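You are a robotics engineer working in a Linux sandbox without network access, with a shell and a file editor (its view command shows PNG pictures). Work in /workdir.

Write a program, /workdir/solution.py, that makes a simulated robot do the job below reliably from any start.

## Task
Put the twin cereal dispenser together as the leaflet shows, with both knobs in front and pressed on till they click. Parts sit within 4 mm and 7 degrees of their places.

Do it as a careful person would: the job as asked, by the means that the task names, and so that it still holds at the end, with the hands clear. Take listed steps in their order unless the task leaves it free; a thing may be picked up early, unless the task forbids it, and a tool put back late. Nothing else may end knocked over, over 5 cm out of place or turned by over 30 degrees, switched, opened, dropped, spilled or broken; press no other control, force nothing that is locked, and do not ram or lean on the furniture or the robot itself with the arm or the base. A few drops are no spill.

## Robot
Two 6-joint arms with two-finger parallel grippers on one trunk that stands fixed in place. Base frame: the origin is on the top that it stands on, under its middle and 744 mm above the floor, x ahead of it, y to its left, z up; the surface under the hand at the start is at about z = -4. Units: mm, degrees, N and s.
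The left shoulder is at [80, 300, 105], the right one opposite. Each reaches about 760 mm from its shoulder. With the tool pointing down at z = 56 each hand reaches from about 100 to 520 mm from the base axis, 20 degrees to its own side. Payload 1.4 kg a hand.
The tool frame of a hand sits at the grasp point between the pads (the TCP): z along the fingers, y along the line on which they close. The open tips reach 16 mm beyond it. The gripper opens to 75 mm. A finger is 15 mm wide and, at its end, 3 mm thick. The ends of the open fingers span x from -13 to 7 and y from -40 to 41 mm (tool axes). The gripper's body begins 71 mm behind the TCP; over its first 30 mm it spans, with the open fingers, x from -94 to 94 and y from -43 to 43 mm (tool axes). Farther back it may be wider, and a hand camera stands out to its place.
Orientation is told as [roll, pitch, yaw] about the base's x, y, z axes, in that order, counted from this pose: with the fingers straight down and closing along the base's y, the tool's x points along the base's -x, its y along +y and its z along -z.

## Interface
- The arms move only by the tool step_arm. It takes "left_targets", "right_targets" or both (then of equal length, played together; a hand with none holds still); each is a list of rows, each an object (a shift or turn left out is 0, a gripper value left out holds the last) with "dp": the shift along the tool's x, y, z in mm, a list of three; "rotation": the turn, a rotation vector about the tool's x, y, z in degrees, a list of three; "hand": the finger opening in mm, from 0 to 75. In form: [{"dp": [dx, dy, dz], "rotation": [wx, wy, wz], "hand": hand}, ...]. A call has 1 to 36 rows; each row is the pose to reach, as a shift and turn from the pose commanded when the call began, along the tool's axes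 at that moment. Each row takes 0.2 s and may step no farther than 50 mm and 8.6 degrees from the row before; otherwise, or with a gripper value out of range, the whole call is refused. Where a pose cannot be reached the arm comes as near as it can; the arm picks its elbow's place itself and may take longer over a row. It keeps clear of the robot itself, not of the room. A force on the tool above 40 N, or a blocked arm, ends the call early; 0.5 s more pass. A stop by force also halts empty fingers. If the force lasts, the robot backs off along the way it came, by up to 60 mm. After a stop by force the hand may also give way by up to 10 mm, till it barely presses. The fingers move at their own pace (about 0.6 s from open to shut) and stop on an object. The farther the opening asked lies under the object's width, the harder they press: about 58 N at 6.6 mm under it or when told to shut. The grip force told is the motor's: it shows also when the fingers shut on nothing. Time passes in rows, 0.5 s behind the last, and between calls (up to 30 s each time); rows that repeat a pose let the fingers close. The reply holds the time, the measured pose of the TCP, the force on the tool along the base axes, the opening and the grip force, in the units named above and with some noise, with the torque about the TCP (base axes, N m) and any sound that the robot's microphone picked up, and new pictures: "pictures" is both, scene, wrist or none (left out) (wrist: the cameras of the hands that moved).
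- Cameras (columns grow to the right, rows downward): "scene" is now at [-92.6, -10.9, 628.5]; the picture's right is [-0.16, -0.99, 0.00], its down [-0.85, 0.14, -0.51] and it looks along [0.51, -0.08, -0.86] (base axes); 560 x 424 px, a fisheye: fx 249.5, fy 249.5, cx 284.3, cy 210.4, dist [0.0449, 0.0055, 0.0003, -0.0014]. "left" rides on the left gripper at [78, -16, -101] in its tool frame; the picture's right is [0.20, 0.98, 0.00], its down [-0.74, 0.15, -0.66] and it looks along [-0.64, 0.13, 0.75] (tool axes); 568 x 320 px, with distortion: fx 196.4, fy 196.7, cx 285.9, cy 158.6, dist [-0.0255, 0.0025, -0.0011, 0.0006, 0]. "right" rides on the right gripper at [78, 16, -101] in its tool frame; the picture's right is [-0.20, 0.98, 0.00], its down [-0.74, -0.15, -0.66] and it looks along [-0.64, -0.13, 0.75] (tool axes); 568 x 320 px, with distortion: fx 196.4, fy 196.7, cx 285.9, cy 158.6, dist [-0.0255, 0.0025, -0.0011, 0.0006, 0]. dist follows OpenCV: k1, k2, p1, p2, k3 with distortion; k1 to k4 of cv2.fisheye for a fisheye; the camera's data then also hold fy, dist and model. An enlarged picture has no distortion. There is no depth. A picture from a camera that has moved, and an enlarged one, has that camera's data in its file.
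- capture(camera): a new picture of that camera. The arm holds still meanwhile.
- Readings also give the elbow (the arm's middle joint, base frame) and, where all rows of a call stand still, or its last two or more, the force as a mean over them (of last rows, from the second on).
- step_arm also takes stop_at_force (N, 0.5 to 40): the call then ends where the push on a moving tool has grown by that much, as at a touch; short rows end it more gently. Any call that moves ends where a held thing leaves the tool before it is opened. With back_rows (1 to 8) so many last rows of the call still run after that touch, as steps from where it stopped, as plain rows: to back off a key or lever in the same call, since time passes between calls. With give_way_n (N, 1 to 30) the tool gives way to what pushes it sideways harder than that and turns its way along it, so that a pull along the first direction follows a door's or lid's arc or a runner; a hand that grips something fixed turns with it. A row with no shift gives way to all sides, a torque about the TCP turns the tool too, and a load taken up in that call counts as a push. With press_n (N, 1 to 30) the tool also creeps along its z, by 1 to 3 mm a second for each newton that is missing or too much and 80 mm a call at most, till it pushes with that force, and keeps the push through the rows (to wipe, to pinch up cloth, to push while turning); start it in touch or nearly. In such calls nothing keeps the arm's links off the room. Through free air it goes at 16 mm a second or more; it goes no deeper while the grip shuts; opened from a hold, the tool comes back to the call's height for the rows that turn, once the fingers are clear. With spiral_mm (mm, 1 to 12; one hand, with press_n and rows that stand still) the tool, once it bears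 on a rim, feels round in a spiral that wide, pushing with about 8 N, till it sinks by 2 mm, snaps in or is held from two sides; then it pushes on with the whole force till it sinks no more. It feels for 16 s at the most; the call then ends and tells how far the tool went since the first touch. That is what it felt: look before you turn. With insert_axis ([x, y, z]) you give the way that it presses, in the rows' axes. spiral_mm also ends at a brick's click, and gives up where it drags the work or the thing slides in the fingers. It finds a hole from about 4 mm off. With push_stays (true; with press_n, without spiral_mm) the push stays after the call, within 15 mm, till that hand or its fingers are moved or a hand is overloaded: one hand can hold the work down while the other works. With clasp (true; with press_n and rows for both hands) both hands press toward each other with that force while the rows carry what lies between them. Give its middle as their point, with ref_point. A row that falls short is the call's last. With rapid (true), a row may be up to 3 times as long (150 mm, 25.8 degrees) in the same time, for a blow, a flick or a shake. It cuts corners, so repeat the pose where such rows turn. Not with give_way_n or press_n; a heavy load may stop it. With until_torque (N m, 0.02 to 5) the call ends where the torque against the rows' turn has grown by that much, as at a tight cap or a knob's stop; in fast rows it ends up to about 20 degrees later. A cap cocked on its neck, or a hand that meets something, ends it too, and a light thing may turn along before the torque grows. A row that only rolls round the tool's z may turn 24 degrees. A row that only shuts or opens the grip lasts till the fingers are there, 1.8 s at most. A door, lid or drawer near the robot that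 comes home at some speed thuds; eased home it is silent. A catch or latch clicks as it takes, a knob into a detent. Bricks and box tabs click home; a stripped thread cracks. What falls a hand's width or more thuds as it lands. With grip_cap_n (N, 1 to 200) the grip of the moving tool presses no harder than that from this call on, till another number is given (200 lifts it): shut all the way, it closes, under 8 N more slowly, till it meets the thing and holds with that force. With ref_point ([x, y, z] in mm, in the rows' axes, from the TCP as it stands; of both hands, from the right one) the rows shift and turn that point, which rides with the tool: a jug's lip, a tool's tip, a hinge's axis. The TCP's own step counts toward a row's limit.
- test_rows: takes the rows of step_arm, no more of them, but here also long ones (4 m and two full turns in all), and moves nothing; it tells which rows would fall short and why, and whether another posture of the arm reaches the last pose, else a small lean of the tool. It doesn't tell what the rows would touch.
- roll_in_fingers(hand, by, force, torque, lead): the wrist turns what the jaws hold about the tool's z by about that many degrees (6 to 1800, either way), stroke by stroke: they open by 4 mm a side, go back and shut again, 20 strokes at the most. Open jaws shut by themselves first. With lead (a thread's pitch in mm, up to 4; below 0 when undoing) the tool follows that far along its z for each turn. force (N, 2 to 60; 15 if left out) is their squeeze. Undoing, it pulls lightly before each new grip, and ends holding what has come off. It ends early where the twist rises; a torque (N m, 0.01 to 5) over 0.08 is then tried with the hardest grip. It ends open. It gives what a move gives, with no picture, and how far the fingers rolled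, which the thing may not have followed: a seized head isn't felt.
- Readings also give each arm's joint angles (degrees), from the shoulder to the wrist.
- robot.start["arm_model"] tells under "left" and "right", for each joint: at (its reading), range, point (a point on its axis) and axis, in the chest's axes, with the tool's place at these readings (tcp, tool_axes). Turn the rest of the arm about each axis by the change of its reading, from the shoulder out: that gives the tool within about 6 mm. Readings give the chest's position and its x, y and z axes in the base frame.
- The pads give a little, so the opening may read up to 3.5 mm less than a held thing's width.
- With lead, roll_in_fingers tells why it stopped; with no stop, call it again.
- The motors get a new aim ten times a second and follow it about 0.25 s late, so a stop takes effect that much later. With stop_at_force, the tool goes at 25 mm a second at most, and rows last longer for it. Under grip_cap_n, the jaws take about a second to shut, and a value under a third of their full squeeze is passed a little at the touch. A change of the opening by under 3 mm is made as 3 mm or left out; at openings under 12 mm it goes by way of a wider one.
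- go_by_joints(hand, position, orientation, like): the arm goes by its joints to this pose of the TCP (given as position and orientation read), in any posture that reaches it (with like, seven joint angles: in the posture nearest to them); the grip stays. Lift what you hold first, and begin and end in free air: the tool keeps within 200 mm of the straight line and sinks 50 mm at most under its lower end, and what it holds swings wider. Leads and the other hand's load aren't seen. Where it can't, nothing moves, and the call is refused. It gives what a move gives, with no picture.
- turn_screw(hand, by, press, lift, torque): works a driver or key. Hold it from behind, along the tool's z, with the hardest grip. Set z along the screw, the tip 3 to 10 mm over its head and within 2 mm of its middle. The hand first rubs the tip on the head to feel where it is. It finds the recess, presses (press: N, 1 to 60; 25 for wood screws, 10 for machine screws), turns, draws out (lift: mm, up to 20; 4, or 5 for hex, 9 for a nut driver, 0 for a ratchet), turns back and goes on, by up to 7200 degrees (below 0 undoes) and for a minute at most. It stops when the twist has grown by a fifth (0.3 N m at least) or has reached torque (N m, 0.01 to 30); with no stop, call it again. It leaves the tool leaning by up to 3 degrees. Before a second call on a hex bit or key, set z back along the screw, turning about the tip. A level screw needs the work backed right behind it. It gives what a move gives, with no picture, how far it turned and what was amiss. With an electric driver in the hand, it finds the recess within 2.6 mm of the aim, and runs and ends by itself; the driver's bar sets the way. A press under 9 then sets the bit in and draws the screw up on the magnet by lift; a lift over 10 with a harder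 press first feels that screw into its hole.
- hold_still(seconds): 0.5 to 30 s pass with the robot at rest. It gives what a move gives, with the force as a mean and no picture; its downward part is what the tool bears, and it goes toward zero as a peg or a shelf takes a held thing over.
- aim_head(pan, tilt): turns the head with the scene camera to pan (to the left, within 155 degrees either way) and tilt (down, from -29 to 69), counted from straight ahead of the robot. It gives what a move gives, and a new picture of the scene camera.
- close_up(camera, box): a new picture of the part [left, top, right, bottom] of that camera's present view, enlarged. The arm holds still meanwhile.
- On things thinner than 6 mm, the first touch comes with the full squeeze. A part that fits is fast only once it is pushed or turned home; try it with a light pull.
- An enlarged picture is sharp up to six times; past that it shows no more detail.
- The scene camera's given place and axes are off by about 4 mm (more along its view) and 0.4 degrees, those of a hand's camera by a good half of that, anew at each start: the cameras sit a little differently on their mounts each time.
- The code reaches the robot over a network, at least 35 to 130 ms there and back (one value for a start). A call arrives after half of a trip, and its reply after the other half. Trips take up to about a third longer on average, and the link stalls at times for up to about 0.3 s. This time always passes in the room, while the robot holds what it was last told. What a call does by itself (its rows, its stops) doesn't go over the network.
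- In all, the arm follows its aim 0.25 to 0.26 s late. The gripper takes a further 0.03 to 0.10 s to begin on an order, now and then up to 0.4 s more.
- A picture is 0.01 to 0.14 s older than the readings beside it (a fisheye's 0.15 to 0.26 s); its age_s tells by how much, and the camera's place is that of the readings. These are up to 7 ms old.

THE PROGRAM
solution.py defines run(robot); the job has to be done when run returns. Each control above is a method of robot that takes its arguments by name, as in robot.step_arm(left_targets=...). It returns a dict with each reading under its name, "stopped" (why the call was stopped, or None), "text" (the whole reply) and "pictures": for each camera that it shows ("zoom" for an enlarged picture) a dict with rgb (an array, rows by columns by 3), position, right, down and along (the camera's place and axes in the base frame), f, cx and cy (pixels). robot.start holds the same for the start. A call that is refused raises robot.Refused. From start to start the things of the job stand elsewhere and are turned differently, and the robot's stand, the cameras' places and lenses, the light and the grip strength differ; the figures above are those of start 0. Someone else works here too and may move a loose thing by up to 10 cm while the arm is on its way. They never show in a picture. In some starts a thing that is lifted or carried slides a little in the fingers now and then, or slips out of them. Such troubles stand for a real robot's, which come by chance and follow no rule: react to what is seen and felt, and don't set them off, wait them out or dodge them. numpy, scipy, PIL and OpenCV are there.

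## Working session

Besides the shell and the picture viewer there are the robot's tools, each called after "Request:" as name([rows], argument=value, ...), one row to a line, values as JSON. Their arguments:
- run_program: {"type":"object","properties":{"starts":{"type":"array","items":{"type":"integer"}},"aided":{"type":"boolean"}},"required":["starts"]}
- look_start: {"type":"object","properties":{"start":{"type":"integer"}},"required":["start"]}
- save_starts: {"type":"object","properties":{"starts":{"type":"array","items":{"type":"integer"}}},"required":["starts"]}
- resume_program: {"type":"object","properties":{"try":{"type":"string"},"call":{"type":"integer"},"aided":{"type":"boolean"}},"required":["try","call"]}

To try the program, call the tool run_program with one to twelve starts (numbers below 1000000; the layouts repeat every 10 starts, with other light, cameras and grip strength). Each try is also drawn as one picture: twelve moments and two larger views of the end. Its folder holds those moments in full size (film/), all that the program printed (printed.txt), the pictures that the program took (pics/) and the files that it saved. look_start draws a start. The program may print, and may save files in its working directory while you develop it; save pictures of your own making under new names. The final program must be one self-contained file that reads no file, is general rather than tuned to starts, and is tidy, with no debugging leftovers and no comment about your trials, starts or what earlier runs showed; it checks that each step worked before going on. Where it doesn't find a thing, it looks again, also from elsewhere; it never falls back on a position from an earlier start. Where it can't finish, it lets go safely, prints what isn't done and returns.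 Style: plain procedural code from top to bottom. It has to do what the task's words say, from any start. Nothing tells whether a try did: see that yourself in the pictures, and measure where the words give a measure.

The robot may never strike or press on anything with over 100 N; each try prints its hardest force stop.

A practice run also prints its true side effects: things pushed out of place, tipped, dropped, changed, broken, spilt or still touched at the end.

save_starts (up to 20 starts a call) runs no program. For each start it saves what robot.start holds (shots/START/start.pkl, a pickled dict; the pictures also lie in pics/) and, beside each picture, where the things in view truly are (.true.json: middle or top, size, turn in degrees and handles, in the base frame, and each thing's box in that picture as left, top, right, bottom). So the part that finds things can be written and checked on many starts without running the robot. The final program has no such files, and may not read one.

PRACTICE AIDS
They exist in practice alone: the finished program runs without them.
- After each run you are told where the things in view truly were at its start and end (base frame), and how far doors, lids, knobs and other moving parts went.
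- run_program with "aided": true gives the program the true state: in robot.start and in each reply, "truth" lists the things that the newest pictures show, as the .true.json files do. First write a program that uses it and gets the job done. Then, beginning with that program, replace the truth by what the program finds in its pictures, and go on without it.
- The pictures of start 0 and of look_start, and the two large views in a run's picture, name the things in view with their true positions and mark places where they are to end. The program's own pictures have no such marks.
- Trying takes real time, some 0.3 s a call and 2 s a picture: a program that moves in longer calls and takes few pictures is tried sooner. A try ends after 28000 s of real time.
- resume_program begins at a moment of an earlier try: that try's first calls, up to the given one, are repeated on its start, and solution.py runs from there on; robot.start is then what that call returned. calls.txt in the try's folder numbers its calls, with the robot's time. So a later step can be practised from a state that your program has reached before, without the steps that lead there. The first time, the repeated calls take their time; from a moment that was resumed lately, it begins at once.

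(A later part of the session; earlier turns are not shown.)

```bash
cd /workdir && cat src/e_arm.py src/f_robot.py
```

```text
# ---------------------------------------------------------------- the arms

BASE = {'left': np.array([60.0, 300.0, 105.0]), 'right': np.array([60.0, -300.0, 105.0])}
OTHER = {'left': 'right', 'right': 'left'}
JOINT_AXES = (2, 1, 1, 1, 0, 2)
LINKS = np.array([[20, 0, 0], [0, 0, 264], [-60, 0, 245], [0, 0, 74], [0, 0, 0], [44, 0, 166.4]])
LIMITS = np.array([[-140, 140], [-88, 118], [14, 175], [-88, 88], [-88, 88], [-118, 118]], float)
MASSES = np.triu(np.ones((6, 7))) * [0, 0, 1.2, 1.0, 0, 0.5, 0.5]


def link_poses(side, angles):
    """Poses of the six links, each at its joint, and of the tool; angles may be a batch."""
    angles = np.radians(angles)
    T, poses = pose(BASE[side]), []
    for k, axis in enumerate(JOINT_AXES):
        i, j = (axis + 1) % 3, (axis + 2) % 3
        turn = np.tile(np.eye(4), angles.shape[:-1] + (1, 1))
        turn[..., i, i] = turn[..., j, j] = np.cos(angles[..., k])
        turn[..., j, i], turn[..., i, j] = np.sin(angles[..., k]), -np.sin(angles[..., k])
        poses.append(T @ turn)
        T = poses[-1] @ pose(LINKS[k])
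    return np.stack(poses + [T], axis=-3)


def forward(side, angles):
    return link_poses(side, angles)[..., 6, :, :]


def joint_axes(links):
    return np.stack([links[..., k, :3, axis] for k, axis in enumerate(JOINT_AXES)], axis=-2)


def joints_for(side, T):
    """Joint angles for a tool pose or a batch of them; beyond reach the elbow leaves its range."""
    R = T[..., :3, :3]
    wrist = T[..., :3, 3] - R @ LINKS[5] - BASE[side]
    heading = np.arctan2(wrist[..., 1], wrist[..., 0])
    c, s = np.cos(heading)[..., None], np.sin(heading)[..., None]
    ahead, aside = c * R[..., 0, :] + s * R[..., 1, :], c * R[..., 1, :] - s * R[..., 0, :]
    pitch = np.arctan2(ahead[..., 2], R[..., 2, 2]) % (2 * np.pi)
    out = norm(wrist[..., :2], axis=-1) - LINKS[0, 0] - LINKS[3, 2] * np.sin(pitch)
    up = wrist[..., 2] - LINKS[3, 2] * np.cos(pitch)
    upper, fore = norm(LINKS[1]), norm(LINKS[2])
    bend = np.arccos(np.clip((out ** 2 + up ** 2 - upper ** 2 - fore ** 2) / (2 * upper * fore), -1, 1))
    shoulder = np.arctan2(out, up) - np.arctan2(fore * np.sin(bend), upper + fore * np.cos(bend))
    elbow = bend - np.arctan2(LINKS[2, 0], LINKS[2, 2])
    return np.degrees(np.stack([heading, shoulder, elbow, pitch - shoulder - elbow,
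                                -np.arcsin(np.clip(aside[..., 2], -1, 1)),
                                np.arctan2(aside[..., 0], aside[..., 1])], axis=-1))


def joint_room(angles):
    """Degrees left to the nearest joint limit; a straight elbow and a wrist over the base count as limits."""
    room = np.minimum(angles - LIMITS[:, 0], LIMITS[:, 1] - angles).min(-1)
    pitches = np.radians(np.cumsum(angles[..., 1:4], axis=-1))
    wrist_ahead = LINKS[0, 0] + np.sin(pitches) @ LINKS[1:4, 2] + np.cos(pitches) @ LINKS[1:4, 0]
    return np.min([room, (angles[..., 2] - 22) / 3, (wrist_ahead - 50) / 3], axis=0)


def joint_errors(side, errors, angles):
    """How far the joints truly are from these motor angles, through their zeros and the weight on them."""
    links = link_poses(side, angles)
    origins = links[..., :3, 3]
    levers = MASSES @ origins - MASSES.sum(1)[:, None] * origins[..., :6, :]
    moments = np.cross(levers, joint_axes(links))[..., 2] / [1, 1000, 600, 150, 80, 30]
    return errors[3:9] + errors[9:15] * moments


def true_pose(side, errors, angles):
    """The tool's pose for motor angles, given errors of base, joint zeros, joint flex and tool."""
    return pose(errors[:3]) @ moved(forward(side, angles + joint_errors(side, errors, angles)), errors[15:])


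def motor_angles(arm, postures):
    """What the motors read when the arm truly has these postures."""
    side, errors = arm['side'], arm['errors']
    joints = joints_for(side, pose(-errors[:3]) @ forward(side, postures) @ inv(pose(errors[15:18], errors[18:])))
    return joints - joint_errors(side, errors, joints - joint_errors(side, errors, joints))


def finger_shape(sign):
    levels = [box(xs, ys, (z,)) for xs, ys, z in (
        ((-6.1, 5.4), (0, 2.8), 14.5), ((-26.8, 6.8), (0, 6.45), -12.6), ((-53, 6.8), (2.1, 18.7), -42),
        ((-94, 8), (3, 29), -60), ((-94, 8), (3, 29), -73))]
    bodies = [np.vstack(part) * [1, sign, 1] for part in (levels[:2], levels[1:3], levels[2:])]
    return dict(make_shape(bodies, 2), grown=1.0)


def palm_shape(side):
    camera = box((-11, 11), (-13, 13), (-11, 11)) @ rot([0, 40, 0]) + [88, -18 if side == 'left' else 18, -108]
    bodies = [np.vstack([camera, [-15, 0, -120]]), box((-95, 10), (-49, 49), (-96, -72)),
              box((-95, -74), (-17, 17), (-121, -96)), np.vstack([ring(32, -96, 8), ring(32, -205, 8)]) - [44, 0, 0]]
    return dict(make_shape(bodies, 6, clear=(0,)), grown=3.0)


def link_shapes():
    motor = np.vstack([ring(34, -36, 12), ring(34, 36, 12)])[:, [0, 2, 1]]
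    bodies = [[np.vstack([ring(38, -105, 12), ring(38, -30, 12)]), motor + LINKS[0]],
              [np.vstack([motor, motor + LINKS[1]])],
              [box((-90, 33), (-40, 40), (-33, 33)), box((-90, -30), (-35, 35), (0, 275))],
              [box((-32, 32), (-35, 35), (-30, 60)), box((-110, -20), (-33, 33), (40, 110))]]
    return [dict(make_shape(link, 10), grown=8.0) for link in bodies]

# ---------------------------------------------------------------- readings and pictures

# How large the errors of true_pose may be, and how much they may change from one posture to another.
ERROR_SPREAD = np.r_[15, 15, 15, 1.2, 1.2, 1.8, 3, 2, 3, [1.0] * 6, 1.5, 1.5, 1.5, 0.3, 0.3, 0.3]
ERROR_DRIFT = np.r_[0.7, 0.7, 0.7, [0.25] * 6, [0.0] * 6, 0.3, 0.3, 0.3, 0.05, 0.05, 0.05]
TIP_ERROR = 7.0
SEEN = 0.3


class Setback(Exception):
    """A step did not work out, and may be tried again."""


class Failure(Exception):
    """The job cannot be finished."""


def make_arm(side):
    hand = make_frame(np.eye(4), None, palm_shape(side))
    return {'side': side, 'hand': hand, 'fingers': [make_frame(np.eye(4), hand, finger_shape(s)) for s in (1, -1)],
            'links': [make_frame(np.eye(4), None, shape) for shape in link_shapes()],
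            'errors': np.zeros(len(ERROR_SPREAD)), 'doubt': np.diag(ERROR_SPREAD ** 2), 'looked_at': np.zeros(6),
            'sag': np.zeros(6), 'adrift': True, 'load': None}


def make_thing(kind, T, propped=False):
    return dict(make_frame(T, None, SHAPES[kind]), kind=kind, propped=propped)


def make_job(robot):
    """All that is known about the robot and the things, as it stands at the start."""
    trunk = box((-100, 45), (-45, 45), (0, 700))
    plates = [box((18, 100), (y - 108, y + 108), (0, 5)) for _, y, _ in BASE.values()]
    job = {'robot': robot, 'arms': {side: make_arm(side) for side in BASE},
           'stand': make_thing('stand', np.eye(4)), 'things': [], 'walls': [],
           'fixtures': [make_frame(np.eye(4), None, make_shape([body], 50)) for body in [trunk] + plates],
           'cameras': {}, 'heard': '', 'tried': [], 'doubtful': [], 'dropped': [], 'dice': np.random.default_rng(1)}
    take_readings(job, robot.start)
    for name, picture in robot.start['pictures'].items():
        camera = make_frame(told_pose(picture))
        if name in BASE:
            attach(camera, job['arms'][name]['hand'])
        job['cameras'][name] = make_view(picture, camera)
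    for arm in job['arms'].values():
        spread, reading = hand_spread(arm), np.diag([1, 1, 1, 0, 0, 0]) / TIP_ERROR ** 2
        learn_errors(arm, np.linalg.inv(np.linalg.inv(spread @ spread.T) + reading))
        arm['command'] = arm['angles']
    return job


def place_arm(arm):
    """Puts an arm's frames where its readings and its known errors say they are."""
    arm['hand']['T'] = true_pose(arm['side'], arm['errors'], arm['angles'])
    arm['posture'] = joints_for(arm['side'], arm['hand']['T'])
    for finger, sign in zip(arm['fingers'], (1, -1)):
        finger['T'] = pose([0, sign * arm['gap'] / 2, 0])
    for link, T in zip(arm['links'], link_poses(arm['side'], arm['posture'])):
        link['T'] = T


def take_readings(job, reply):
    for side, arm in job['arms'].items():
        if side + '_position' in reply:
            turn = Rotation.from_euler('xyz', reply[side + '_orientation'], degrees=True).as_matrix() @ DOWN
            arm.update(angles=joints_for(side, pose(reply[side + '_position'], turn)),
                       gap=reply[side + '_finger_gap'], force=np.array(reply[side + '_wrist_force']))
            place_arm(arm)


def call(job, control, **arguments):
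    reply = getattr(job['robot'], control)(**arguments)
    take_readings(job, reply)
    job['heard'] += str(reply.get('heard', ''))
    return reply


def limbs(arm):
    return arm['links'] + [arm['hand']] + arm['fingers']


def everything(job):
    return job['things'] + [frame for arm in job['arms'].values() for frame in limbs(arm)]


def middle(frame):
    return apply(where(frame), frame['shape']['surface'].mean(0))


def extent(frame, margin):
    """Corners of a box round a frame's shape, in the world."""
    corners = frame['shape']['corners']
    return apply(where(frame), box(*zip(corners.min(0) - margin, corners.max(0) + margin)))


def take_view(job, name, points=None):
    """A new picture of a camera, enlarged round the points where these are given and in view."""
    wide = job['cameras'][name]
    if points is not None:
        pixels = np.clip(project(wide, points), 0, wide['size'])
        if np.ptp(pixels, axis=0).min() > 12 and np.ptp(pixels, axis=0).max() < 280:
            reply = call(job, 'close_up', camera=name, box=np.r_[pixels.min(0), pixels.max(0)].tolist())
            return make_view(reply['pictures']['zoom'], wide['camera'])
    return make_view(call(job, 'capture', camera=name)['pictures'][name], wide['camera'])


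def hand_spread(arm):
    """How far the hand may be from where the arm's errors, as known so far, put it."""
    way = min(1.0, 0.03 + norm(arm['angles'] - arm['looked_at']) / 25)
    arm.update(doubt=arm['doubt'] + way * np.diag(ERROR_DRIFT ** 2), looked_at=arm['angles'])
    nudged = [true_pose(arm['side'], arm['errors'] + 0.01 * unit, arm['angles']) for unit in np.eye(len(ERROR_SPREAD))]
    arm['rates'] = np.array([offset(arm['hand']['T'], T) * 100 for T in nudged]).T
    return np.linalg.cholesky(arm['rates'] @ arm['doubt'] @ arm['rates'].T)


def learn_errors(arm, covariance):
    """A Kalman step that takes the hand's pose as seen over into the arm's errors."""
    expected = arm['rates'] @ arm['doubt'] @ arm['rates'].T
    gain = arm['doubt'] @ arm['rates'].T @ np.linalg.inv(expected)
    for _ in range(3):
        arm['errors'] += gain @ offset(true_pose(arm['side'], arm['errors'], arm['angles']), arm['hand']['T'])
    arm['doubt'] -= gain @ (expected - covariance) @ gain.T


def measure(job, views, subjects, tries=90, enough=SEEN, slack=0):
    """Fits the subjects, each (thing, spread), and the hands that took the views, with so much more drift.

    Tells whether the first subject was seen; if it was not, nothing is changed.
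    """
    arms = [arm for arm in job['arms'].values() if any(view['camera']['parent'] is arm['hand'] for view in views)]
    for arm in arms:
        arm['doubt'] += slack * np.diag(ERROR_DRIFT ** 2)
    free = [(arm['hand'], hand_spread(arm)) for arm in arms] + subjects
    before = [frame['T'] for frame, _ in free]
    things = [subjects[0][0]] + [thing for thing in job['things'] if thing is not subjects[0][0]]
    found, covariances = fit(views, things, free, everything(job), tries)
    if found[0] < enough:
        for (frame, _), T in zip(free, before):
            frame['T'] = T
        for arm in arms:
            arm['doubt'] -= slack * np.diag(ERROR_DRIFT ** 2)
        return False
    for arm, covariance in zip(arms, covariances):
        learn_errors(arm, covariance)
        place_arm(arm)
    return True
```

```bash
cd /workdir && cat src/h_plan.py
```

```text
# ---------------------------------------------------------------- planning

FAR = 40.0
STAND_OFF = 45.0
LIFT = 30.0
JOINT_MARGIN = 6.0
SEATS = {'chute': ('stand', [(x, y, 95) for x, y in HOLES]), 'wheel': ('chute', [(0, 0, 45.25)]),
         'knob': ('wheel', [(-47, 0, 0)]), 'hopper': ('chute', [(0, 0, 54)]), 'lid': ('hopper', [(0, 0, 143)])}
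SEAT_DEPTH = {'chute': 18.5, 'wheel': 37.0, 'knob': 16.5, 'hopper': 8.0, 'lid': 7.0}
# Ways to hold a part: its width, the point that the fingers aim at, how far their tips pass
# that point along x and z, the tool's headings, and its least and greatest lean.
GRIPS = {'chute': [(58, (0, 0, 42), (8, 0, 6), (0, 90), (-180, 179))]
         + [(3.3, (-14, y, 56), (0, 0, 8), (0, 90), (-10, 11)) for y in (-27.4, 27.4)],
         'wheel': [(25, (0, 0, 18.5), (11, 0, 11), (0, 180), (-15, 58))],
         'knob': [(38.4, (0, 0, 0), (3, 0, 7), (0, 180), (-180, 179)), (24, (0, 0, 0), (5, 0, 5), (90, 270), (-30, 29)),
                  (44.0, (1, 0, 0), (3, 0, 7), (150, 210, 330, 390), (-40, 41))],
         'hopper': [(3.5, (0, y, 144), (14, 0, 14), (0,), (-15, 64)) for y in (-53.5, 53.5)]
         + [(3.4, (0, y, 144), (0, 0, 6), (0,), (-32.5, -16)) for y in (-53.5, 53.5)]
         + [(64.8, (0, 0, 4), (-12, 0, 4), (0,), (-232.5, -89))],
         'lid': [(25.6, (0, 0, 27), (7, 0, 7), (0, -30, 30), (-15, 58))]}
USUAL_LEAN = {'chute': 25, 'wheel': 25, 'knob': 45, 'hopper': 45, 'lid': 45}


def transformed(poses, points):
    return points @ poses[..., :3, :3].swapaxes(-1, -2) + poses[..., None, :3, 3]


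def distance_to(shape, poses, points):
    """Least distance, up to FAR, of each set of points from a shape at one pose or at one pose each."""
    local = transformed(np.linalg.inv(poses), points)
    near = ((local > shape['corners'].min(0) - FAR) & (local < shape['corners'].max(0) + FAR)).all(-1)
    distance = np.full(near.shape, FAR)
    distance[near] = -depth_in(shape['solids'], local[near])
    return distance.min(-1)


def clearances(job, arm, postures, gap, spared=None):
    """For each posture, how near the arm and its load come to the table, to the arm itself and to each other thing."""
    links = link_poses(arm['side'], np.atleast_2d(postures))
    parts = [arm['hand']['shape']['surface']]
    parts += [finger['shape']['surface'] + [0, sign * gap / 2, 0] for finger, sign in zip(arm['fingers'], (1, -1))]
    if arm['load'] is not None and arm['load'] is not spared:
        parts.append(apply(arm['load']['T'], arm['load']['shape']['surface']))
    hand = transformed(links[:, 6], np.vstack(parts))
    points = np.concatenate([hand] + [transformed(links[:, k], arm['links'][k]['shape']['surface']) for k in (2, 3)], 1)
    distances = [points[..., 2].min(1)] + [distance_to(arm['links'][k]['shape'], links[:, k], hand) - 8 for k in (0, 1)]
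    low, high = points.min(1) - FAR, points.max(1) + FAR
    for frame in job['things'] + job['fixtures'] + limbs(job['arms'][OTHER[arm['side']]]):
        corners = extent(frame, 0)
        near = ((corners.max(0) > low) & (corners.min(0) < high)).all(1)
        distances.append(np.full(len(links), FAR))
        if near.any() and frame is not spared and frame is not arm['load']:
            distances[-1][near] = distance_to(frame['shape'], where(frame), points[near])
    return np.transpose(distances)


def steps(start, goal, size):
    return np.linspace(start, goal, 2 + int(norm(goal - start) / size))[1:]


def steps_along(route, size):
    return np.vstack([steps(a, b, size) for a, b in zip(route, route[1:])])


def shortened(route, is_free, margin):
    """Leaves out the corners of a route, or pulls them in, as far as the way stays free."""
    for share in (0.6, 0.4, 0.25):
        for k in range(len(route) - 2, 0, -1):
            before, corner, after = route[k - 1:k + 2]
            if is_free(before, after, margin):
                del route[k]
                continue
            nearest = min(steps(before, after, 5), key=lambda posture: norm(posture - corner))
            corner = corner + share * (nearest - corner)
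            if is_free(before, corner, margin) and is_free(corner, after, margin):
                route[k] = corner
    return route


def find_route(job, arm, goal):
    """Postures that lead to the goal and, but for the very ends, keep as clear of things as can be; or None."""
    ends = np.array([arm['posture'], goal])
    at_ends, least_room = clearances(job, arm, ends, arm['gap']), min(0, joint_room(ends).min() - 1)

    def is_free(a, b, margin):
        postures = steps(a, b, margin / 6)
        from_ends = norm(postures[:, None] - ends, axis=2, keepdims=True)
        needed = np.minimum(margin, (np.minimum(at_ends, 15) - 3 + margin / 30 * from_ends).min(1))
        thirds = (slice(k, None, 3) for k in range(min(3, len(postures))))
        return joint_room(postures).min() > least_room and all(
            (clearances(job, arm, postures[third], arm['gap']) > needed[third]).all() for third in thirds)

    trees = [[[end]] for end in ends]
    for margin, attempt in itertools.product((25, 18, 12, 8), range(300)):
        if attempt == 0 and is_free(*ends, margin):
            return steps(*ends, 3)
        grown, other = trees[attempt % 2], trees[1 - attempt % 2]
        branch = grown[job['dice'].integers(len(grown))]
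        via = job['dice'].uniform(0, 0.8) * (ends.mean(0) - branch[-1]) + job['dice'].normal([0, -15, -8, 0, 0, 0], 16)
        via = branch[-1] + job['dice'].uniform(0.1, 1) * via
        if joint_room(via) > JOINT_MARGIN and abs(via[4]) < 70 and is_free(branch[-1], via, margin):
            grown.append(branch + [via])
            for partner in sorted(other, key=lambda path: len(path) + norm(path[-1] - via) / 20)[:3]:
                if is_free(via, partner[-1], margin):
                    route = (grown[-1] + partner[::-1])[::-1 if attempt % 2 else 1]
                    return steps_along(shortened(route, is_free, margin), 3)
    return None


def effort(job, arm, route):
    """Grows with how far and how high a route carries the hand, and with how near it comes to things."""
    nearness = np.maximum(0, 25 - clearances(job, arm, route, arm['gap']).min(1))
    return (forward(arm['side'], route)[:, 2, 3] + 12 * nearness).sum()


def is_assembled(job, thing):
    return any(frame is job['stand'] for frame in lineage(thing))


def free_seats(job, kind):
    """Seats that wait for a part of this kind, as frames on the part that takes it."""
    holder_kind, spots = SEATS[kind]
    seats = [make_frame(pose(spot, [-rotvec(holder['T'])[0] if kind == 'knob' else 0, 0, 0]), holder)
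             for holder in job['things'] if holder['kind'] == holder_kind and is_assembled(job, holder)
             for spot in spots]
    fitted = [where(thing)[:3, 3] for thing in job['things'] if thing['kind'] == kind and is_assembled(job, thing)]
    return [seat for seat in seats if all(norm(where(seat)[:3, 3] - spot) > 40 for spot in fitted)]


def off_seat(kind, seat, distance):
    """The part's pose so far before its seat: in front of it for a knob, else above."""
    return where(seat) @ pose([-distance, 0, 0] if kind == 'knob' else [0, 0, distance])


def grasps(kind):
    """Tool poses on a part in its own axes, each with its width and with how unusual it is."""
    for width, aim, beyond, headings, leans in GRIPS[kind]:
        for heading, lean in itertools.product(headings, np.arange(*leans, 2.5)):
            way = rot([0, -lean, 0]) @ [0, 0, -1]
            tool = tool_pose(aim + beyond * way / abs(way).max(), 0, lean) @ pose([0, 0, -15])
            oddness = abs(lean - USUAL_LEAN[kind]) + max(0, heading - 30) + abs(width - GRIPS[kind][0][0])
            yield pose(turn=[0, 0, heading]) @ tool, width, oddness


GRASPS = {kind: [np.array(column) for column in zip(*grasps(kind))] for kind in GRIPS}


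def backed_off(tools, distance, part, widths):
    """Tool poses drawn back along the fingers and upwards, or out of the part's mouth if they are astride its wall."""
    out = (0.2 if part['parent'] else 1.5) * np.where(np.less(widths, 4)[..., None], where(part)[:3, 2], [0, 0, 1])
    closing, ahead = tools[..., :3, 1], tools[..., :3, 2]
    way = out - ahead - (out * closing).sum(-1, keepdims=True) * closing
    result = tools.copy()
    result[..., :3, 3] += distance * way / norm(way, axis=-1, keepdims=True)
    return result


def ways_to_hold(job, arm, kind, seat):
    """For each grasp of a part at a seat or on a spot: the postures there and next to it, and a merit."""
    tools, widths, oddness = GRASPS[kind]
    at = where(seat) @ tools
    before = off_seat(kind, seat, SEAT_DEPTH[kind] + 20) @ tools if seat['parent'] else pose([0, 0, LIFT]) @ at
    postures = joints_for(arm['side'], np.stack([at, backed_off(at, STAND_OFF, seat, widths), before], axis=1))
    room = np.minimum(joint_room(motor_angles(arm, postures)) + [2, 6, 6], 78 - abs(postures[..., 4])).min(1)
    lowest = transformed(at, np.vstack([limb['shape']['corners'] for limb in limbs(arm)[4:]]))[..., 2].min(1)
    merit = np.minimum(room, 14) - 0.01 * abs(postures[:, 0, 4:]).sum(1) - (0.15 if seat['parent'] else 0.01) * oddness
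    turn = inv(job['stand']['T']) @ where(seat)
    turned_round = kind not in ROUND and turn[2, 2] > 0.9 and abs(bearing(turn[:, 0])) > 180 / len(SYMMETRIES[kind])
    merit += seat.get('worth', 0) - 10 * turned_round
    for posture in job['tried']:
        merit -= 4 * (norm(postures[:, 0] - posture, axis=1) < 12)
    usable = (room > JOINT_MARGIN - 1) & (lowest > 3.5) & (oddness < (45 if seat['parent'] else np.inf))
    return {'arm': arm, 'seat': seat, 'postures': postures, 'merit': np.where(usable, merit, -np.inf),
            'free': {}, 'refusals': {}}


def free_room(job, thing, end, k):
    """How much room the open hand has with grasp k at one end of a part's way."""
    if k not in end['free']:
        gap = min(75, GRASPS[thing['kind']][1][k] + 16)
        allowance = 6 if end['seat']['parent'] else 0
        end['free'][k] = clearances(job, end['arm'], end['postures'][k], gap, thing).min() + allowance
    return end['free'][k]


def refusals_at(job, end, k):
    if k not in end['refusals']:
        end['refusals'][k] = refusals(job, end['arm'], end['postures'][k])
    return end['refusals'][k]


def starts_at(job, kind, T):
    return [ways_to_hold(job, arm, kind, make_frame(T @ turn))
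            for arm in job['arms'].values() for turn in SYMMETRIES[kind]]


def plan_transfer(job, thing, origin, ends):
    """The arm, grasp and end that leave most room at both ends of a part's way, or None."""
    kind, best = thing['kind'], None
    pairs = [(start, end) for start in starts_at(job, kind, origin) for end in ends if start['arm'] is end['arm']]
    merits = np.array([start['merit'] + end['merit'] - 14 for start, end in pairs])
    for pair, k in np.argwhere(np.isfinite(merits))[np.argsort(-merits[np.isfinite(merits)])]:
        (start, end), merit = pairs[pair], merits[pair, k]
        if best and merit <= best['merit'] + 0.5:
            break
        if any(free_room(job, thing, one, k) < 3.5 for one in (start, end)):
            continue
        merit -= max(0, (7 if kind in ROUND else 14) - min(start['free'][k], end['free'][k]))
        for one in (start, end):
            if merit > (best['merit'] if best else -np.inf):
                merit -= refusals_at(job, one, k) if refusals_at(job, one, k) < 12 else np.inf
        if merit > (best['merit'] if best else -np.inf):
            best = {'merit': merit, 'thing': thing, 'arm': end['arm'], 'grasp': k,
                    'origin': start['seat']['T'], 'postures': start['postures'][k], 'seat': end['seat']}
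    return best


def ends_at(job, kind, seat):
    return [ways_to_hold(job, arm, kind, seat) for arm in job['arms'].values()]


def free_spots(job, thing):
    """Random poses in which a part can rest on the table, well away from everything else."""
    rests = RESTS[thing['kind']]
    others = [frame for frame in job['things'] + job['fixtures'] if frame is not thing]
    for x, y, heading in job['dice'].uniform((140, -380, -180), (500, 500, 180), (4000, 3)):
        T = pose([x, y, 0], [0, 0, heading]) @ rests[job['dice'].integers(len(rests) + 1) % len(rests)]
        surface = apply(T, thing['shape']['surface'])
        if all(distance_to(other['shape'], where(other), surface) > 38 for other in others):
            yield make_frame(T)


def plan_next_move(job, thing, seat):
    """Takes a part straight to its seat if that goes well, else to a spot from which fewer moves lead there, or any."""
    ends, spots = ends_at(job, thing['kind'], seat), free_spots(job, thing)
    for good_enough in (5, -3, -11, -20, -40, -60):
        plan = plan_transfer(job, thing, thing['T'], ends)
        if plan and plan['merit'] > good_enough:
            return plan
        stops = [(spot, plan_transfer(job, thing, spot['T'], ends)) for spot in itertools.islice(spots, 90)]
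        for spot, onward in stops:
            if onward:
                ends += ends_at(job, thing['kind'], dict(spot, worth=onward['merit'] - 18))
    for spot in itertools.islice(spots, 400):
        ends += ends_at(job, thing['kind'], dict(spot, worth=-80))
    return plan_transfer(job, thing, thing['T'], ends)


def strokes_against(job, arm, thing):
    """Random level ways, as tool poses, along which the shut fingers meet a part and nothing else."""
    surface, finger = apply(thing['T'], thing['shape']['surface']), arm['fingers'][0]['shape']['surface'][::4]
    for heading, aside, lean in job['dice'].uniform((-180, -70, -20), (180, 70, 60), (2500, 3)):
        way, aim = rot([0, 0, heading])[:, 0], (middle(thing) + 3 * job['dice'].choice(surface)) / 4
        tool = tool_pose(aim, bearing(aim - BASE[arm['side']]) + aside, lean) @ pose([0, 0, -15])
        tools = np.linspace(pose(-200 * way), pose(100 * way), 31) @ tool
        touch = np.argmax(distance_to(thing['shape'], thing['T'], transformed(tools, finger)) < 0)
        tools = tools[touch - 3:touch + job['dice'].integers(4, 10)]
        postures = joints_for(arm['side'], tools)
        if touch >= 3 and joint_room(postures).min() > JOINT_MARGIN and abs(postures[:, 4]).max() < 70:
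            if clearances(job, arm, postures[0], 0).min() > 12 and clearances(job, arm, postures, 0, thing).min() > 12:
                yield tools


def plan_shove(job, thing):
    """An arm and a stroke that push or rake a part into free room, at best to where it can be gripped; or None."""
    surface, options = apply(thing['T'], thing['shape']['surface']), []
    others = [frame for frame in job['things'] + job['fixtures'] if frame is not thing]
    for arm in job['arms'].values():
        for tools in itertools.islice(strokes_against(job, arm, thing), 120):
            shifts = (tools[2:] - tools[2])[:, :3, 3]
            room = np.array([distance_to(other['shape'], where(other), surface + shifts[:, None]) for other in others])
            if (room > np.minimum(room[:, :1] - 2, 8)).all():
                holds = (k for start in starts_at(job, thing['kind'], pose(shifts[-1]) @ thing['T'])
                         for k in np.flatnonzero(np.isfinite(start['merit'])) if free_room(job, thing, start, k) > 5)
                merit = 25 * len(list(itertools.islice(holds, 6))) + room[:, -1].sum() + len(tools)
                options.append((merit - 0.3 * abs(middle(thing)[0] + shifts[-1, 0] - 300), arm, tools[[0, -1]]))
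    for _, arm, stroke in sorted(options, key=lambda option: -option[0]):
        if not refusals(job, arm, joints_for(arm['side'], stroke)):
            return arm, inv(thing['T']) @ stroke
    return None


def spot_for_load(job, arm):
    """A free spot on which the hand can put its load down, at best so that it can go on from there to a seat."""
    thing, options = arm['load'], []
    seated = ends_at(job, thing['kind'], free_seats(job, thing['kind'])[0])
    for spot in free_spots(job, thing):
        end, k = ways_to_hold(job, arm, thing['kind'], spot), thing['grasp']
        if np.isfinite(end['merit'][k]) and free_room(job, thing, end, k) > 3.5 and not refusals_at(job, end, k):
            onward = plan_transfer(job, thing, spot['T'], seated)
            options.append((end['merit'][k] + (onward['merit'] if onward else -20), spot['T']))
        if len(options) > 15:
            break
    if not options:
        raise Setback(f"there is no room to put the {thing['kind']} down")
    return max(options, key=lambda option: option[0])[1]
```

```bash
cd /workdir && cat src/j_job.py
```

```text
# ---------------------------------------------------------------- the job

# How far a part may be shifted and turned from where it is thought to be: in the hand, and in its seat.
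HELD = {'chute': [2, 0.7, 3.5, 0.7, 2.5, 0.7], 'wheel': [2, 0.7, 3.5, 3, 2.5, 0.7], 'knob': [2, 0.7, 3.5, 3, 1.5, 0.4],
        'hopper': [3, 2, 3.5, 1.5, 2, 0.7], 'lid': [2, 0.7, 3.5, 0.7, 2.5, 2]}
SEATED = {'stand': [1, 1, 0, 0, 0, 0.5], 'chute': [0.8, 0.8, 0.4, 0.5, 0.5, 1.2],
          'wheel': [1.2, 0.5, 0.4, 10, 0.7, 0.7], 'knob': [2, 0.4, 0.4, 10, 1, 1],
          'hopper': [1, 1, 1, 1, 1, 1.5], 'lid': [1.5, 1.5, 1.5, 1.5, 1.5, 1.5]}
WELL_SEEN = {'chute': 0.38, 'wheel': 0.45, 'knob': 0.33, 'hopper': 0.45, 'lid': 0.47}
NUDGES = ((0.0, 0), (0.0, 0), (-1.6, 0), (1.6, 0), (0, 1.5), (0, -1.5), (-3.2, 0), (3.2, 0))


def loose_parts(job, kind=None):
    return [thing for thing in job['things'] if not is_assembled(job, thing) and kind in (None, thing['kind'])]


def missing(job, kind):
    return 2 - sum(thing['kind'] == kind for thing in job['things'])


def forget(job, thing):
    job['things'] = [other for other in job['things'] if other is not thing]


def distrust(job, thing):
    """Has a thing sought anew, with a bias against the place where it seemed to be."""
    thing['distrusted'] = True
    job['doubtful'].append(middle(thing))


def seek_stand(job):
    """Finds the stand; gives how far above the table it seems to be."""
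    found = search(dict(job, things=loose_parts(job)), survey(job), 'scene', 'stand', 1, RESTS['stand'])
    if not found:
        raise Setback('the stand is not to be seen')
    job['stand'].update(found[0], T=pose([0, 0, -found[0]['T'][2, 3]]) @ found[0]['T'])
    return found[0]['T'][2, 3]


def seek_parts(job, name, views, tumbled=True):
    """Seeks the missing parts in a camera's views; after a drop, a hopper may lean, and others may lie on flat tops."""
    for kind in ('chute', 'wheel', 'hopper', 'lid', 'knob'):
        rests, levels = RESTS[kind][:None if tumbled else 1], (0,)
        if kind in job['dropped']:
            rests, levels = (rests + LEANING_HOPPER, levels) if kind == 'hopper' else (rests, levels + SHELVES)
        if missing(job, kind):
            job['things'] += search(job, views, name, kind, missing(job, kind), rests, levels)


def aim_head(job, pan, tilt):
    picture = call(job, 'aim_head', pan=pan, tilt=tilt)['pictures']['scene']
    job['cameras']['scene'] = make_view(picture, make_frame(pose([0, 0, 8]) @ told_pose(picture)))
    return take_view(job, 'scene')


def fence_in(job):
    """Keeps the arms off the walls at the table's ends, and off what stands at its back."""
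    T, near, right, left = table_outline(job, [aim_head(job, pan, 45) for pan in (-90, 90)])
    note('table', bearing(T[:, 0]), near, right, left)
    wall = make_shape([box((0, 1000), (-1500, 1500), (0, 1200))], 300)
    job['walls'] = [make_frame(np.eye(4), make_frame(T @ pose(turn=[0, 0, heading]) @ pose([distance, 0, 0])), wall)
                    for heading, distance in ((0, near + 670), (-90, -right - 10), (90, left - 10))]
    job['fixtures'] += job['walls']


def correct_walls(job, thing):
    """Sets the walls back by a little where a part seems to lie in them."""
    for wall, most in zip(job['walls'], (50, 25, 25)):
        depth = apply(inv(where(wall['parent'])) @ where(thing), thing['shape']['corners'])[:, 0].max()
        wall['T'] = pose([np.clip(depth, 0, most) if thing['likeness'] > CERTAIN or depth < 25 else 0, 0, 0])


def find_everything(job, pan):
    """Finds the stand and the parts from the head, and levels the head's camera on them."""
    head, job['things'] = aim_head(job, pan, 55)['camera'], []
    head['T'] = pose([0, 0, -seek_stand(job)]) @ head['T']
    job['things'].append(job['stand'])
    seek_parts(job, 'scene', survey(job), False)
    free = [(head, [0, 0, 3, 0.4, 0.4, 0.4])] + [(thing, [4, 4, 0, 0, 0, 2]) for thing in job['things']]
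    for _ in range(4):
        fit([thing['view'] for thing in job['things']], job['things'], free, everything(job), 0)
    seek_parts(job, 'scene', survey(job), False)


def is_still_there(job, thing):
    """Looks at a thing from the head, unless most of it is hidden from there."""
    wide = job['cameras']['scene']
    if len(visible_edges(wide, thing, everything(job))[0]) <= 0.35 * len(visible_edges(wide, thing)[0]):
        return True
    return best_fit(job, take_view(job, 'scene', extent(thing, 12)), thing, [thing['T']], 3, 5) > RECOGNISED


def check_stand(job):
    if not is_still_there(job, job['stand']):
        park_both(job)
        seek_stand(job)


def take_stock(job, kind):
    """Checks that all is where it was, and seeks what is not: a part of this kind also with the hands' cameras."""
    park_both(job)
    for thing in loose_parts(job):
        if thing.get('distrusted') or not is_still_there(job, thing):
            forget(job, thing)
    check_stand(job)
    if len(job['things']) <= 2 * len(SEATS):
        seek_parts(job, 'scene', survey(job))
    for y, x in itertools.product((-330, -90, 150, 390, 600), (480, 260)):
        arm = job['arms']['left' if y > 0 else 'right']
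        if missing(job, kind) and watch(job, arm, np.array([x, y, 0]), (280, 400), (50, 80)):
            seek_parts(job, arm['side'], [take_view(job, arm['side'])])
            park(job, arm)


def calibrate(job, arm):
    """Learns where the hand's camera sits and how far the arm is from its readings."""
    side, stand = arm['side'], job['stand']
    camera, front = job['cameras'][side]['camera'], apply(stand['T'], [-40, 0, 60])
    for rise in (47, 22):
        if not any(watch(job, arm, front, (350 - 7 * slack, 350 + 7 * slack), (rise - slack, rise + slack))
                   for slack in (7, 16, 26)):
            raise Setback(f'the {side} hand cannot look at the stand')
        view = take_view(job, side, apply(arm['hand']['T'], box((-20, 8), (-55, 55), (-25, 20))))
        fit([view], arm['fingers'], [(camera, [2.5, 2.5, 3.5, 0.15, 0.15, 0.15])], arm['fingers'], 120)
        view = take_view(job, side)
        if not sum(measure(job, [view], [(stand, np.zeros(6))], tries, 0.38) for tries in (300, 400)):
            raise Setback('the stand is not where it was')


def get_ready(job):
    """Raises the hands, finds the things and tunes both arms to what the head sees."""
    fence_in(job)
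    for arm in job['arms'].values():
        move_to(job, arm, tool_pose(arm['hand']['T'][:3, 3] + [0, 0, 110], 0, 30), 15)
    for pan in (10, 0, 20, 5):
        try:
            park_both(job)
            find_everything(job, pan)
            vs_truth(job)
            for arm in job['arms'].values():
                calibrate(job, arm)
                park(job, arm)
            return
        except Setback as setback:
            note('SETBACK', setback)
            print(f'Looking again: {setback}.')
    raise Failure('the stand could not be made out')


def look_at_part(job, arm, thing, from_afar):
    """Measures a loose part from the hand; once the head has found it there twice, a poor fit close by will do."""
    kind, views = thing['kind'], [take_view(job, arm['side'], extent(thing, 14))]
    if from_afar and 'dist' not in views[0]:
        views.append(take_view(job, arm['side']))
    for slack in (0, 5, 10) if from_afar else (0,):
        enough = WELL_SEEN[kind] if slack or thing['width'] == GRIPS[kind][0][0] else min(WELL_SEEN.values())
        if measure(job, views, [(thing, on_table(thing, 3 + slack, 5))], 90 + 30 * slack, enough, slack):
            return
    confirmed = any(norm(middle(thing) - point) < 10 for point in job['doubtful'])
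    if not (confirmed and measure(job, views, [(thing, on_table(thing, 3, 5))], 0, 0.6 * WELL_SEEN[kind])):
        raise Setback(f'a {kind} is not where it was')


def has_hold_of(arm, thing):
    return max(thing['width'] - 5, 1.2) < arm['gap'] < thing['width'] + 3


def grip(job, arm, thing, grasp):
    """Takes the open fingers round the part, looking on the way, and shuts them."""
    for start, end in ((STAND_OFF, 25), (25, 0), (12, 0), (12, 0)):
        look_at_part(job, arm, thing, start == STAND_OFF)
        tool = where(thing) @ grasp
        if norm(offset(tool, arm['hand']['T'])[:3]) < 2:
            break
        glide(job, arm, *(backed_off(tool, way, thing, thing['width']) for way in (start, end)), 3 if end else 1.3)
    set_gap(job, arm, 0)
    if not has_hold_of(arm, thing):
        raise Setback(f"the fingers did not get hold of the {thing['kind']}")
    arm['load'], thing['propped'] = thing, False
    thing.update(parent=arm['hand'], T=inv(moved(grasp, offset(tool, arm['hand']['T']) * [1, 0, 1, 0, 1, 0])))


def look_at_load(job, arm):
    thing = arm['load']
    view = take_view(job, arm['side'], extent(thing, 10))
    if not any(measure(job, [view], [(thing, doubt * np.array(HELD[thing['kind']]))]) for doubt in (1, 2.5)):
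        raise Setback(f"the {thing['kind']} is not to be seen in the hand")


def draw_back(job, arm, distance):
    """Lifts the held part, or draws it to the front if it is a knob up at its shaft."""
    T = where(arm['load'])
    way = -T[:3, 0] if arm['load']['kind'] == 'knob' and T[2, 3] > SHELVES[1] + 21 else np.eye(3)[2]
    move_to(job, arm, pose(distance * way) @ arm['hand']['T'])


def pick(job, plan):
    """Goes to a part, grips and lifts it, and sees how it lies in the hand."""
    arm, thing = plan['arm'], plan['thing']
    grasp, width, _ = (column[plan['grasp']] for column in GRASPS[thing['kind']])
    thing.update(T=plan['origin'], grasp=plan['grasp'], width=width)
    travel(job, arm, plan['postures'][1], width + 17)
    try:
        grip(job, arm, thing, grasp)
    except Setback:
        if not arm['adrift']:
            distrust(job, thing)
        set_gap(job, arm, width + 17)
        move_to(job, arm, backed_off(arm['hand']['T'], 30, thing, width))
        raise
    draw_back(job, arm, LIFT)
    look_at_load(job, arm)


def cameras_on(job, arm, seat):
    """Brings a free hand's camera to bear on a seat, if it can; gives the cameras that look at it."""
    watching = any(watch(job, arm, where(seat)[:3, 3], (240, far), (0, 35), squint)
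                   for squint in (0, 30, 40, 45) for far in (360, 480))
    note('watching', watching, arm['posture'].round())
    return ['scene', arm['side']] if watching else ['scene']


def views_of_seat(job, thing, seat, cameras):
    mouth = apply(off_seat(thing['kind'], seat, SEAT_DEPTH[thing['kind']]), box(*[(-55, 55)] * 3))
    return [take_view(job, name, np.vstack([mouth, extent(thing, 6)])) for name in cameras]


def holders_of(seat):
    return [(holder, SEATED[holder['kind']]) for holder in lineage(seat['parent'])]


def fit_alone(job, views, thing, spread):
    """Fits a part by itself, where large things cannot outweigh it; keeps the result if it is clearly better."""
    fits = []
    for tries, handicap in ((0, 0), (150, 0.01)):
        found, _ = fit(views, [thing], [(thing, spread)], everything(job), tries)
        fits.append((found[0] - handicap, thing['T']))
    thing['T'] = max(fits, key=lambda result: result[0])[1]


def look_at_seat(job, thing, seat, cameras):
    """Measures a held part and what it is to sit on; gives how it lies to its seat, whose roll follows a round part."""
    views, spread = views_of_seat(job, thing, seat, cameras), np.array(HELD[thing['kind']])
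    if not any(measure(job, views, [(thing, doubt * spread)] + holders_of(seat)) for doubt in (1, 2.5)):
        raise Setback(f"the {thing['kind']} is not to be seen at its seat")
    fit_alone(job, views, thing, 2 * spread)
    if not any(likeness(job, view, holder) > RECOGNISED for holder in lineage(seat['parent']) for view in views):
        raise Setback('the dispenser is not where it was')
    if thing['kind'] in ROUND:
        seat['T'] = seat['T'] @ pose(turn=[offset(where(seat), where(thing))[3], 0, 0])
    return offset(where(seat), where(thing))


def check_seat(job, thing, seat, cameras):
    """Takes a part that was let go as seated, unless the pictures show it askew or not at all."""
    kind, views, fits = thing['kind'], views_of_seat(job, thing, seat, cameras), []
    thing.update(T=seat['T'], parent=seat['parent'])
    measure(job, views, holders_of(seat)[::-1] + [(thing, SEATED[kind])])
    for change in [np.zeros(6), *job['dice'].normal([0, 0, 4, 0, 0, 0], 4.5, (5, 6))]:
        thing['T'] = moved(seat['T'], change)
        for spread in ([4] * 6, [2] * 6) if fits else (SEATED[kind],):
            found, _ = fit(views, [thing], [(thing, spread)], everything(job), 60)
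        fits.append((found[0] - (0.06 if fits else 0), offset(seat['T'], thing['T'])))
    share, miss = max(fits, key=lambda result: result[0])
    note('seated', kind, miss, fits[0][0], max(f[0] for f in fits[1:]))
    in_place = share > SEEN and norm(miss[:3]) < 4 and norm(miss[4 if kind in ROUND else 3:]) < 3.5
    if not ('snap' in job['heard'] if kind == 'knob' else in_place):
        thing.update(T=moved(where(seat), miss), parent=None)
        raise Setback(f'the {kind} does not sit in its place')
    thing['T'] = moved(seat['T'], miss * ([1, 0, 0, 1, 0, 0] if kind in ROUND else [1, 1, 0, 0, 0, 1]))


def line_up(job, arm, thing, seat, aside, cameras):
    """Brings the held part just before its seat, and so far aside, till the pictures show it there."""
    kind = thing['kind']
    for attempt in range(10):
        distance = SEAT_DEPTH[kind] + (4 if attempt else 11)
        start, goal = (off_seat(kind, seat, d) @ pose(aside) @ inv(thing['T']) for d in (distance + 9, distance))
        glide(job, arm, start, goal, 0.5 if attempt else 2)
        look_at_seat(job, thing, seat, cameras)
        miss = offset(off_seat(kind, seat, SEAT_DEPTH[kind] + 4) @ pose(aside), where(thing))
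        note('line_up', kind, miss)
        sideways = np.delete(miss[:3], 0 if kind == 'knob' else 2)
        if max(norm(sideways) / 0.7, norm(miss[:3]) / 2.2, norm(miss[3:]) / 1.2) < max(1, attempt / 3):
            return
    raise Setback(f'the {kind} cannot be lined up')


def let_go(job, arm, holder):
    thing, arm['load'] = arm['load'], None
    attach(thing, holder)
    play(job, arm, [arm['angles'] + arm['sag']])
    set_gap(job, arm, thing['width'] + 12)
    move_to(job, arm, backed_off(arm['hand']['T'], STAND_OFF, thing, thing['width']))


def press_on(job, arm, knob):
    """Pushes the knob ever harder, and downwards too so that the stand stays put; tells whether it clicked."""
    rest, start = arm['angles'] + arm['sag'], where(knob)[:3, 3]
    for force in range(6, 35, 2):
        if 'snap' in job['heard'] or norm(where(knob)[:3, 3] - start) > 15 or norm(arm['force']) > 35:
            break
        push = job['stand']['T'][:3, :3] @ [force, 0, -min(0.9 * force, 18)]
        play(job, arm, [rest + lead_for_force(arm, start, push)] * 3)
        note('press', force, where(knob)[:3, 3] - start, arm['force'])
    play(job, arm, steps(arm['command'], rest, 1))
    return 'snap' in job['heard']


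def insert(job, arm, thing, seat, cameras):
    """Lines the part up and puts it in; where it does not go in, tries again a little aside."""
    kind = thing['kind']
    axis = 0 if kind == 'knob' else 2
    for nudge in NUDGES:
        line_up(job, arm, thing, seat, np.insert(nudge, axis, 0) + [0, 0, 0.6], cameras)
        checkpoint(job, 'lined')
        job['heard'] = ''
        go_on(job, arm, (where(seat) - off_seat(kind, seat, SEAT_DEPTH[kind] + 9))[:3, 3])
        note('down', kind, offset(where(seat), where(thing)), arm['force'])
        short = abs(look_at_seat(job, thing, seat, cameras)[axis])
        note('short', short)
        if press_on(job, arm, thing) if kind == 'knob' and short < 11 else short < 3.8:
            return
        draw_back(job, arm, SEAT_DEPTH[kind] + 15 - short)
    raise Setback(f'the {kind} does not go in')


def place(job, plan):
    """Carries the held part to its seat and puts it in, with the other hand's camera looking on."""
    arm, thing, seat = plan['arm'], plan['thing'], plan['seat']
    kind = thing['kind']
    travel(job, arm, joints_for(arm['side'], off_seat(kind, seat, SEAT_DEPTH[kind] + 22) @ inv(thing['T'])))
    cameras = [arm['side']] + cameras_on(job, job['arms'][OTHER[arm['side']]], seat)
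    look_at_seat(job, thing, seat, cameras)
    insert(job, arm, thing, seat, cameras)
    let_go(job, arm, seat['parent'])
    check_seat(job, thing, seat, cameras)


def put_down(job, arm, spot):
    thing = arm['load']
    travel(job, arm, joints_for(arm['side'], pose([0, 0, LIFT]) @ spot @ inv(thing['T'])))
    measure(job, [take_view(job, arm['side'])], [(thing, HELD[thing['kind']])])
    glide(job, arm, *(pose([0, 0, height]) @ spot @ inv(thing['T']) for height in (25, 10)), 2)
    go_on(job, arm, [0, 0, -15])
    let_go(job, arm, None)
    thing['T'] = spot


def shove(job, thing, arm, stroke):
    """Takes the shut fingers next to a part, looks at it from there, and pushes it over the table."""
    travel(job, arm, joints_for(arm['side'], thing['T'] @ stroke[0]), 0)
    if measure(job, [take_view(job, arm['side'])], [(thing, on_table(thing, 5, 5))], 200):
        start, end = thing['T'] @ stroke
        note('shove', start[:3, 3], end[:3, 3], start[:3, 2])
        for goal in (start, end, (start + end) / 2):
            move_to(job, arm, goal, 4)


def install(job, kind):
    """Takes one more part of this kind a step nearer to its seat."""
    for _ in range(3):
        take_stock(job, kind)
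        if loose_parts(job, kind):
            break
        job['doubtful'] = []
    else:
        raise Failure(f'no loose {kind} is to be found')
    seat = free_seats(job, kind)[0]
    side = apply(inv(job['stand']['T']), where(seat)[:3, 3])[1]
    thing = max(loose_parts(job, kind), key=lambda thing: side * thing['T'][1, 3])
    correct_walls(job, thing)
    plan = plan_next_move(job, thing, seat)
    if plan is None:
        distrust(job, thing)
        way_out = thing['likeness'] > CERTAIN and extent(thing, 0)[:, 2].min() < 20 and plan_shove(job, thing)
        if way_out:
            shove(job, thing, *way_out)
        raise Setback(f'a {kind} lay so that no hand could take it')
    note('plan', kind, plan['arm']['side'], plan['merit'], np.degrees(np.arccos(-GRASPS[kind][0][plan['grasp']][2, 2])), thing['T'][:2, 3].round(), where(plan['seat'])[:3, 3].round())
    job['tried'].append(plan['postures'][0])
    pick(job, plan)
    if plan['seat']['parent']:
        place(job, plan)
    else:
        put_down(job, plan['arm'], plan['seat']['T'])


def free_hand(job, arm):
    """Puts down what the hand still holds; if that has slipped out, draws the hand away from it."""
    thing = arm['load']
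    if thing is None:
        return
    if has_hold_of(arm, thing):
        if clearances(job, arm, arm['posture'], arm['gap']).min() < 3:
            draw_back(job, arm, SEAT_DEPTH[thing['kind']] + 10)
        check_stand(job)
        put_down(job, arm, spot_for_load(job, arm))
        forget(job, thing)
        return
    attach(thing, None)
    arm['load'], away = None, backed_off(arm['hand']['T'], 30, thing, thing['width'])
    job['dropped'].append(thing['kind'])
    seats = [seat for seat in free_seats(job, thing['kind']) if norm(offset(where(seat), thing['T'])[:2]) < 25]
    if not seats:
        forget(job, thing)
    if clearances(job, arm, joints_for(arm['side'], away), 12, thing).min() > 10:
        set_gap(job, arm, arm['gap'] + 12)
        move_to(job, arm, away)
    for seat in seats:
        park_both(job)
        check_seat(job, thing, seat, cameras_on(job, arm, seat))


def assemble(job, kind):
    """Seats both parts of a kind, beginning anew after a setback."""
    job['tried'] = []
    for _ in range(18):
        try:
            for arm in job['arms'].values():
                free_hand(job, arm)
            checkpoint(job, kind)
            if free_seats(job, kind):
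                install(job, kind)
        except (Setback, job['robot'].Refused) as setback:
            note('SETBACK', setback)
            print(f'Trying again: {setback}.')
            call(job, 'hold_still', seconds=2)
        if not free_seats(job, kind):
            return
    raise Failure(f'a {kind} could not be seated')


def run(robot):
    job = make_job(robot)
    to_do = list(SEATS)
    try:
        get_ready(job)
        while to_do:
            assemble(job, to_do[0])
            to_do.pop(0)
    except (Failure, Setback, robot.Refused) as trouble:
        note('SETBACK final', trouble)
        print(f"Not done: the {'s, '.join(to_do)}s, as {trouble}.")
    for step, arm in itertools.product((free_hand, park), job['arms'].values()):
        try:
            step(job, arm)
        except (Setback, robot.Refused) as trouble:
            print(f"The {arm['side']} hand is not clear: {trouble}.")
```

```bash
cd /workdir && cat tools/n.sh tools/mk.sh tools/final.py; ls runs 2>/dev/null | tail -30; ls
```

```text
#!/bin/bash
cut -c1-170 /workdir/runs/$1*/notes.txt | sed 's/  */ /g;s/\[ /[/g' | grep -v "${2:-zzzz}"
#!/bin/bash
# mk.sh main.py [rundir call]
cd /workdir; cat src/*.py > /tmp/sol.py
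grep -q '^def run(' /tmp/sol.py && echo "final_run=run" >> /tmp/sol.py
cat dev/wrap.py >> /tmp/sol.py
if [ -n "$2" ]; then python3 -c "
import pickle,base64
L=pickle.load(open('runs/$2/log.pkl','rb'))
print('STATE,CAMS=pickle.loads(base64.b64decode(%r))'%base64.b64encode(pickle.dumps((L['ck'][$3],{n:dict(p,rgb=None,size=p['rgb'].shape[:2]) for n,p in L['start']['pictures'].items()}))))" >> /tmp/sol.py; fi
cat $1 >> /tmp/sol.py; python3 -c "exec(open('/tmp/sol.py').read())" && cp /tmp/sol.py solution.py
import glob,re
s='\n\n\n'.join(open(f).read().strip('\n') for f in sorted(glob.glob('/workdir/src/*.py')))+'\n'
s=''.join(l for l in s.splitlines(True) if not re.match(r'\s*(note|checkpoint|vs_truth)\(',l))
exec(compile(s,'solution.py','exec'),{})
open('/workdir/dev/final.py','w').write(s)
036_start528
036_start538
036_start548
037_start259
037_start301
037_start548
037_start601
037_start603
037_start608
038_start700
038_start701
038_start702
038_start705
038_start706
038_start707
038_start708
038_start709
039_start706
040_start706
041_start147
042_start706
043_start700
043_start701
043_start702
043_start705
043_start706
043_start707
043_start708
043_start709
044_start700
dev
pics
runs
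shots
solution.py
src
start0
tools
v
```

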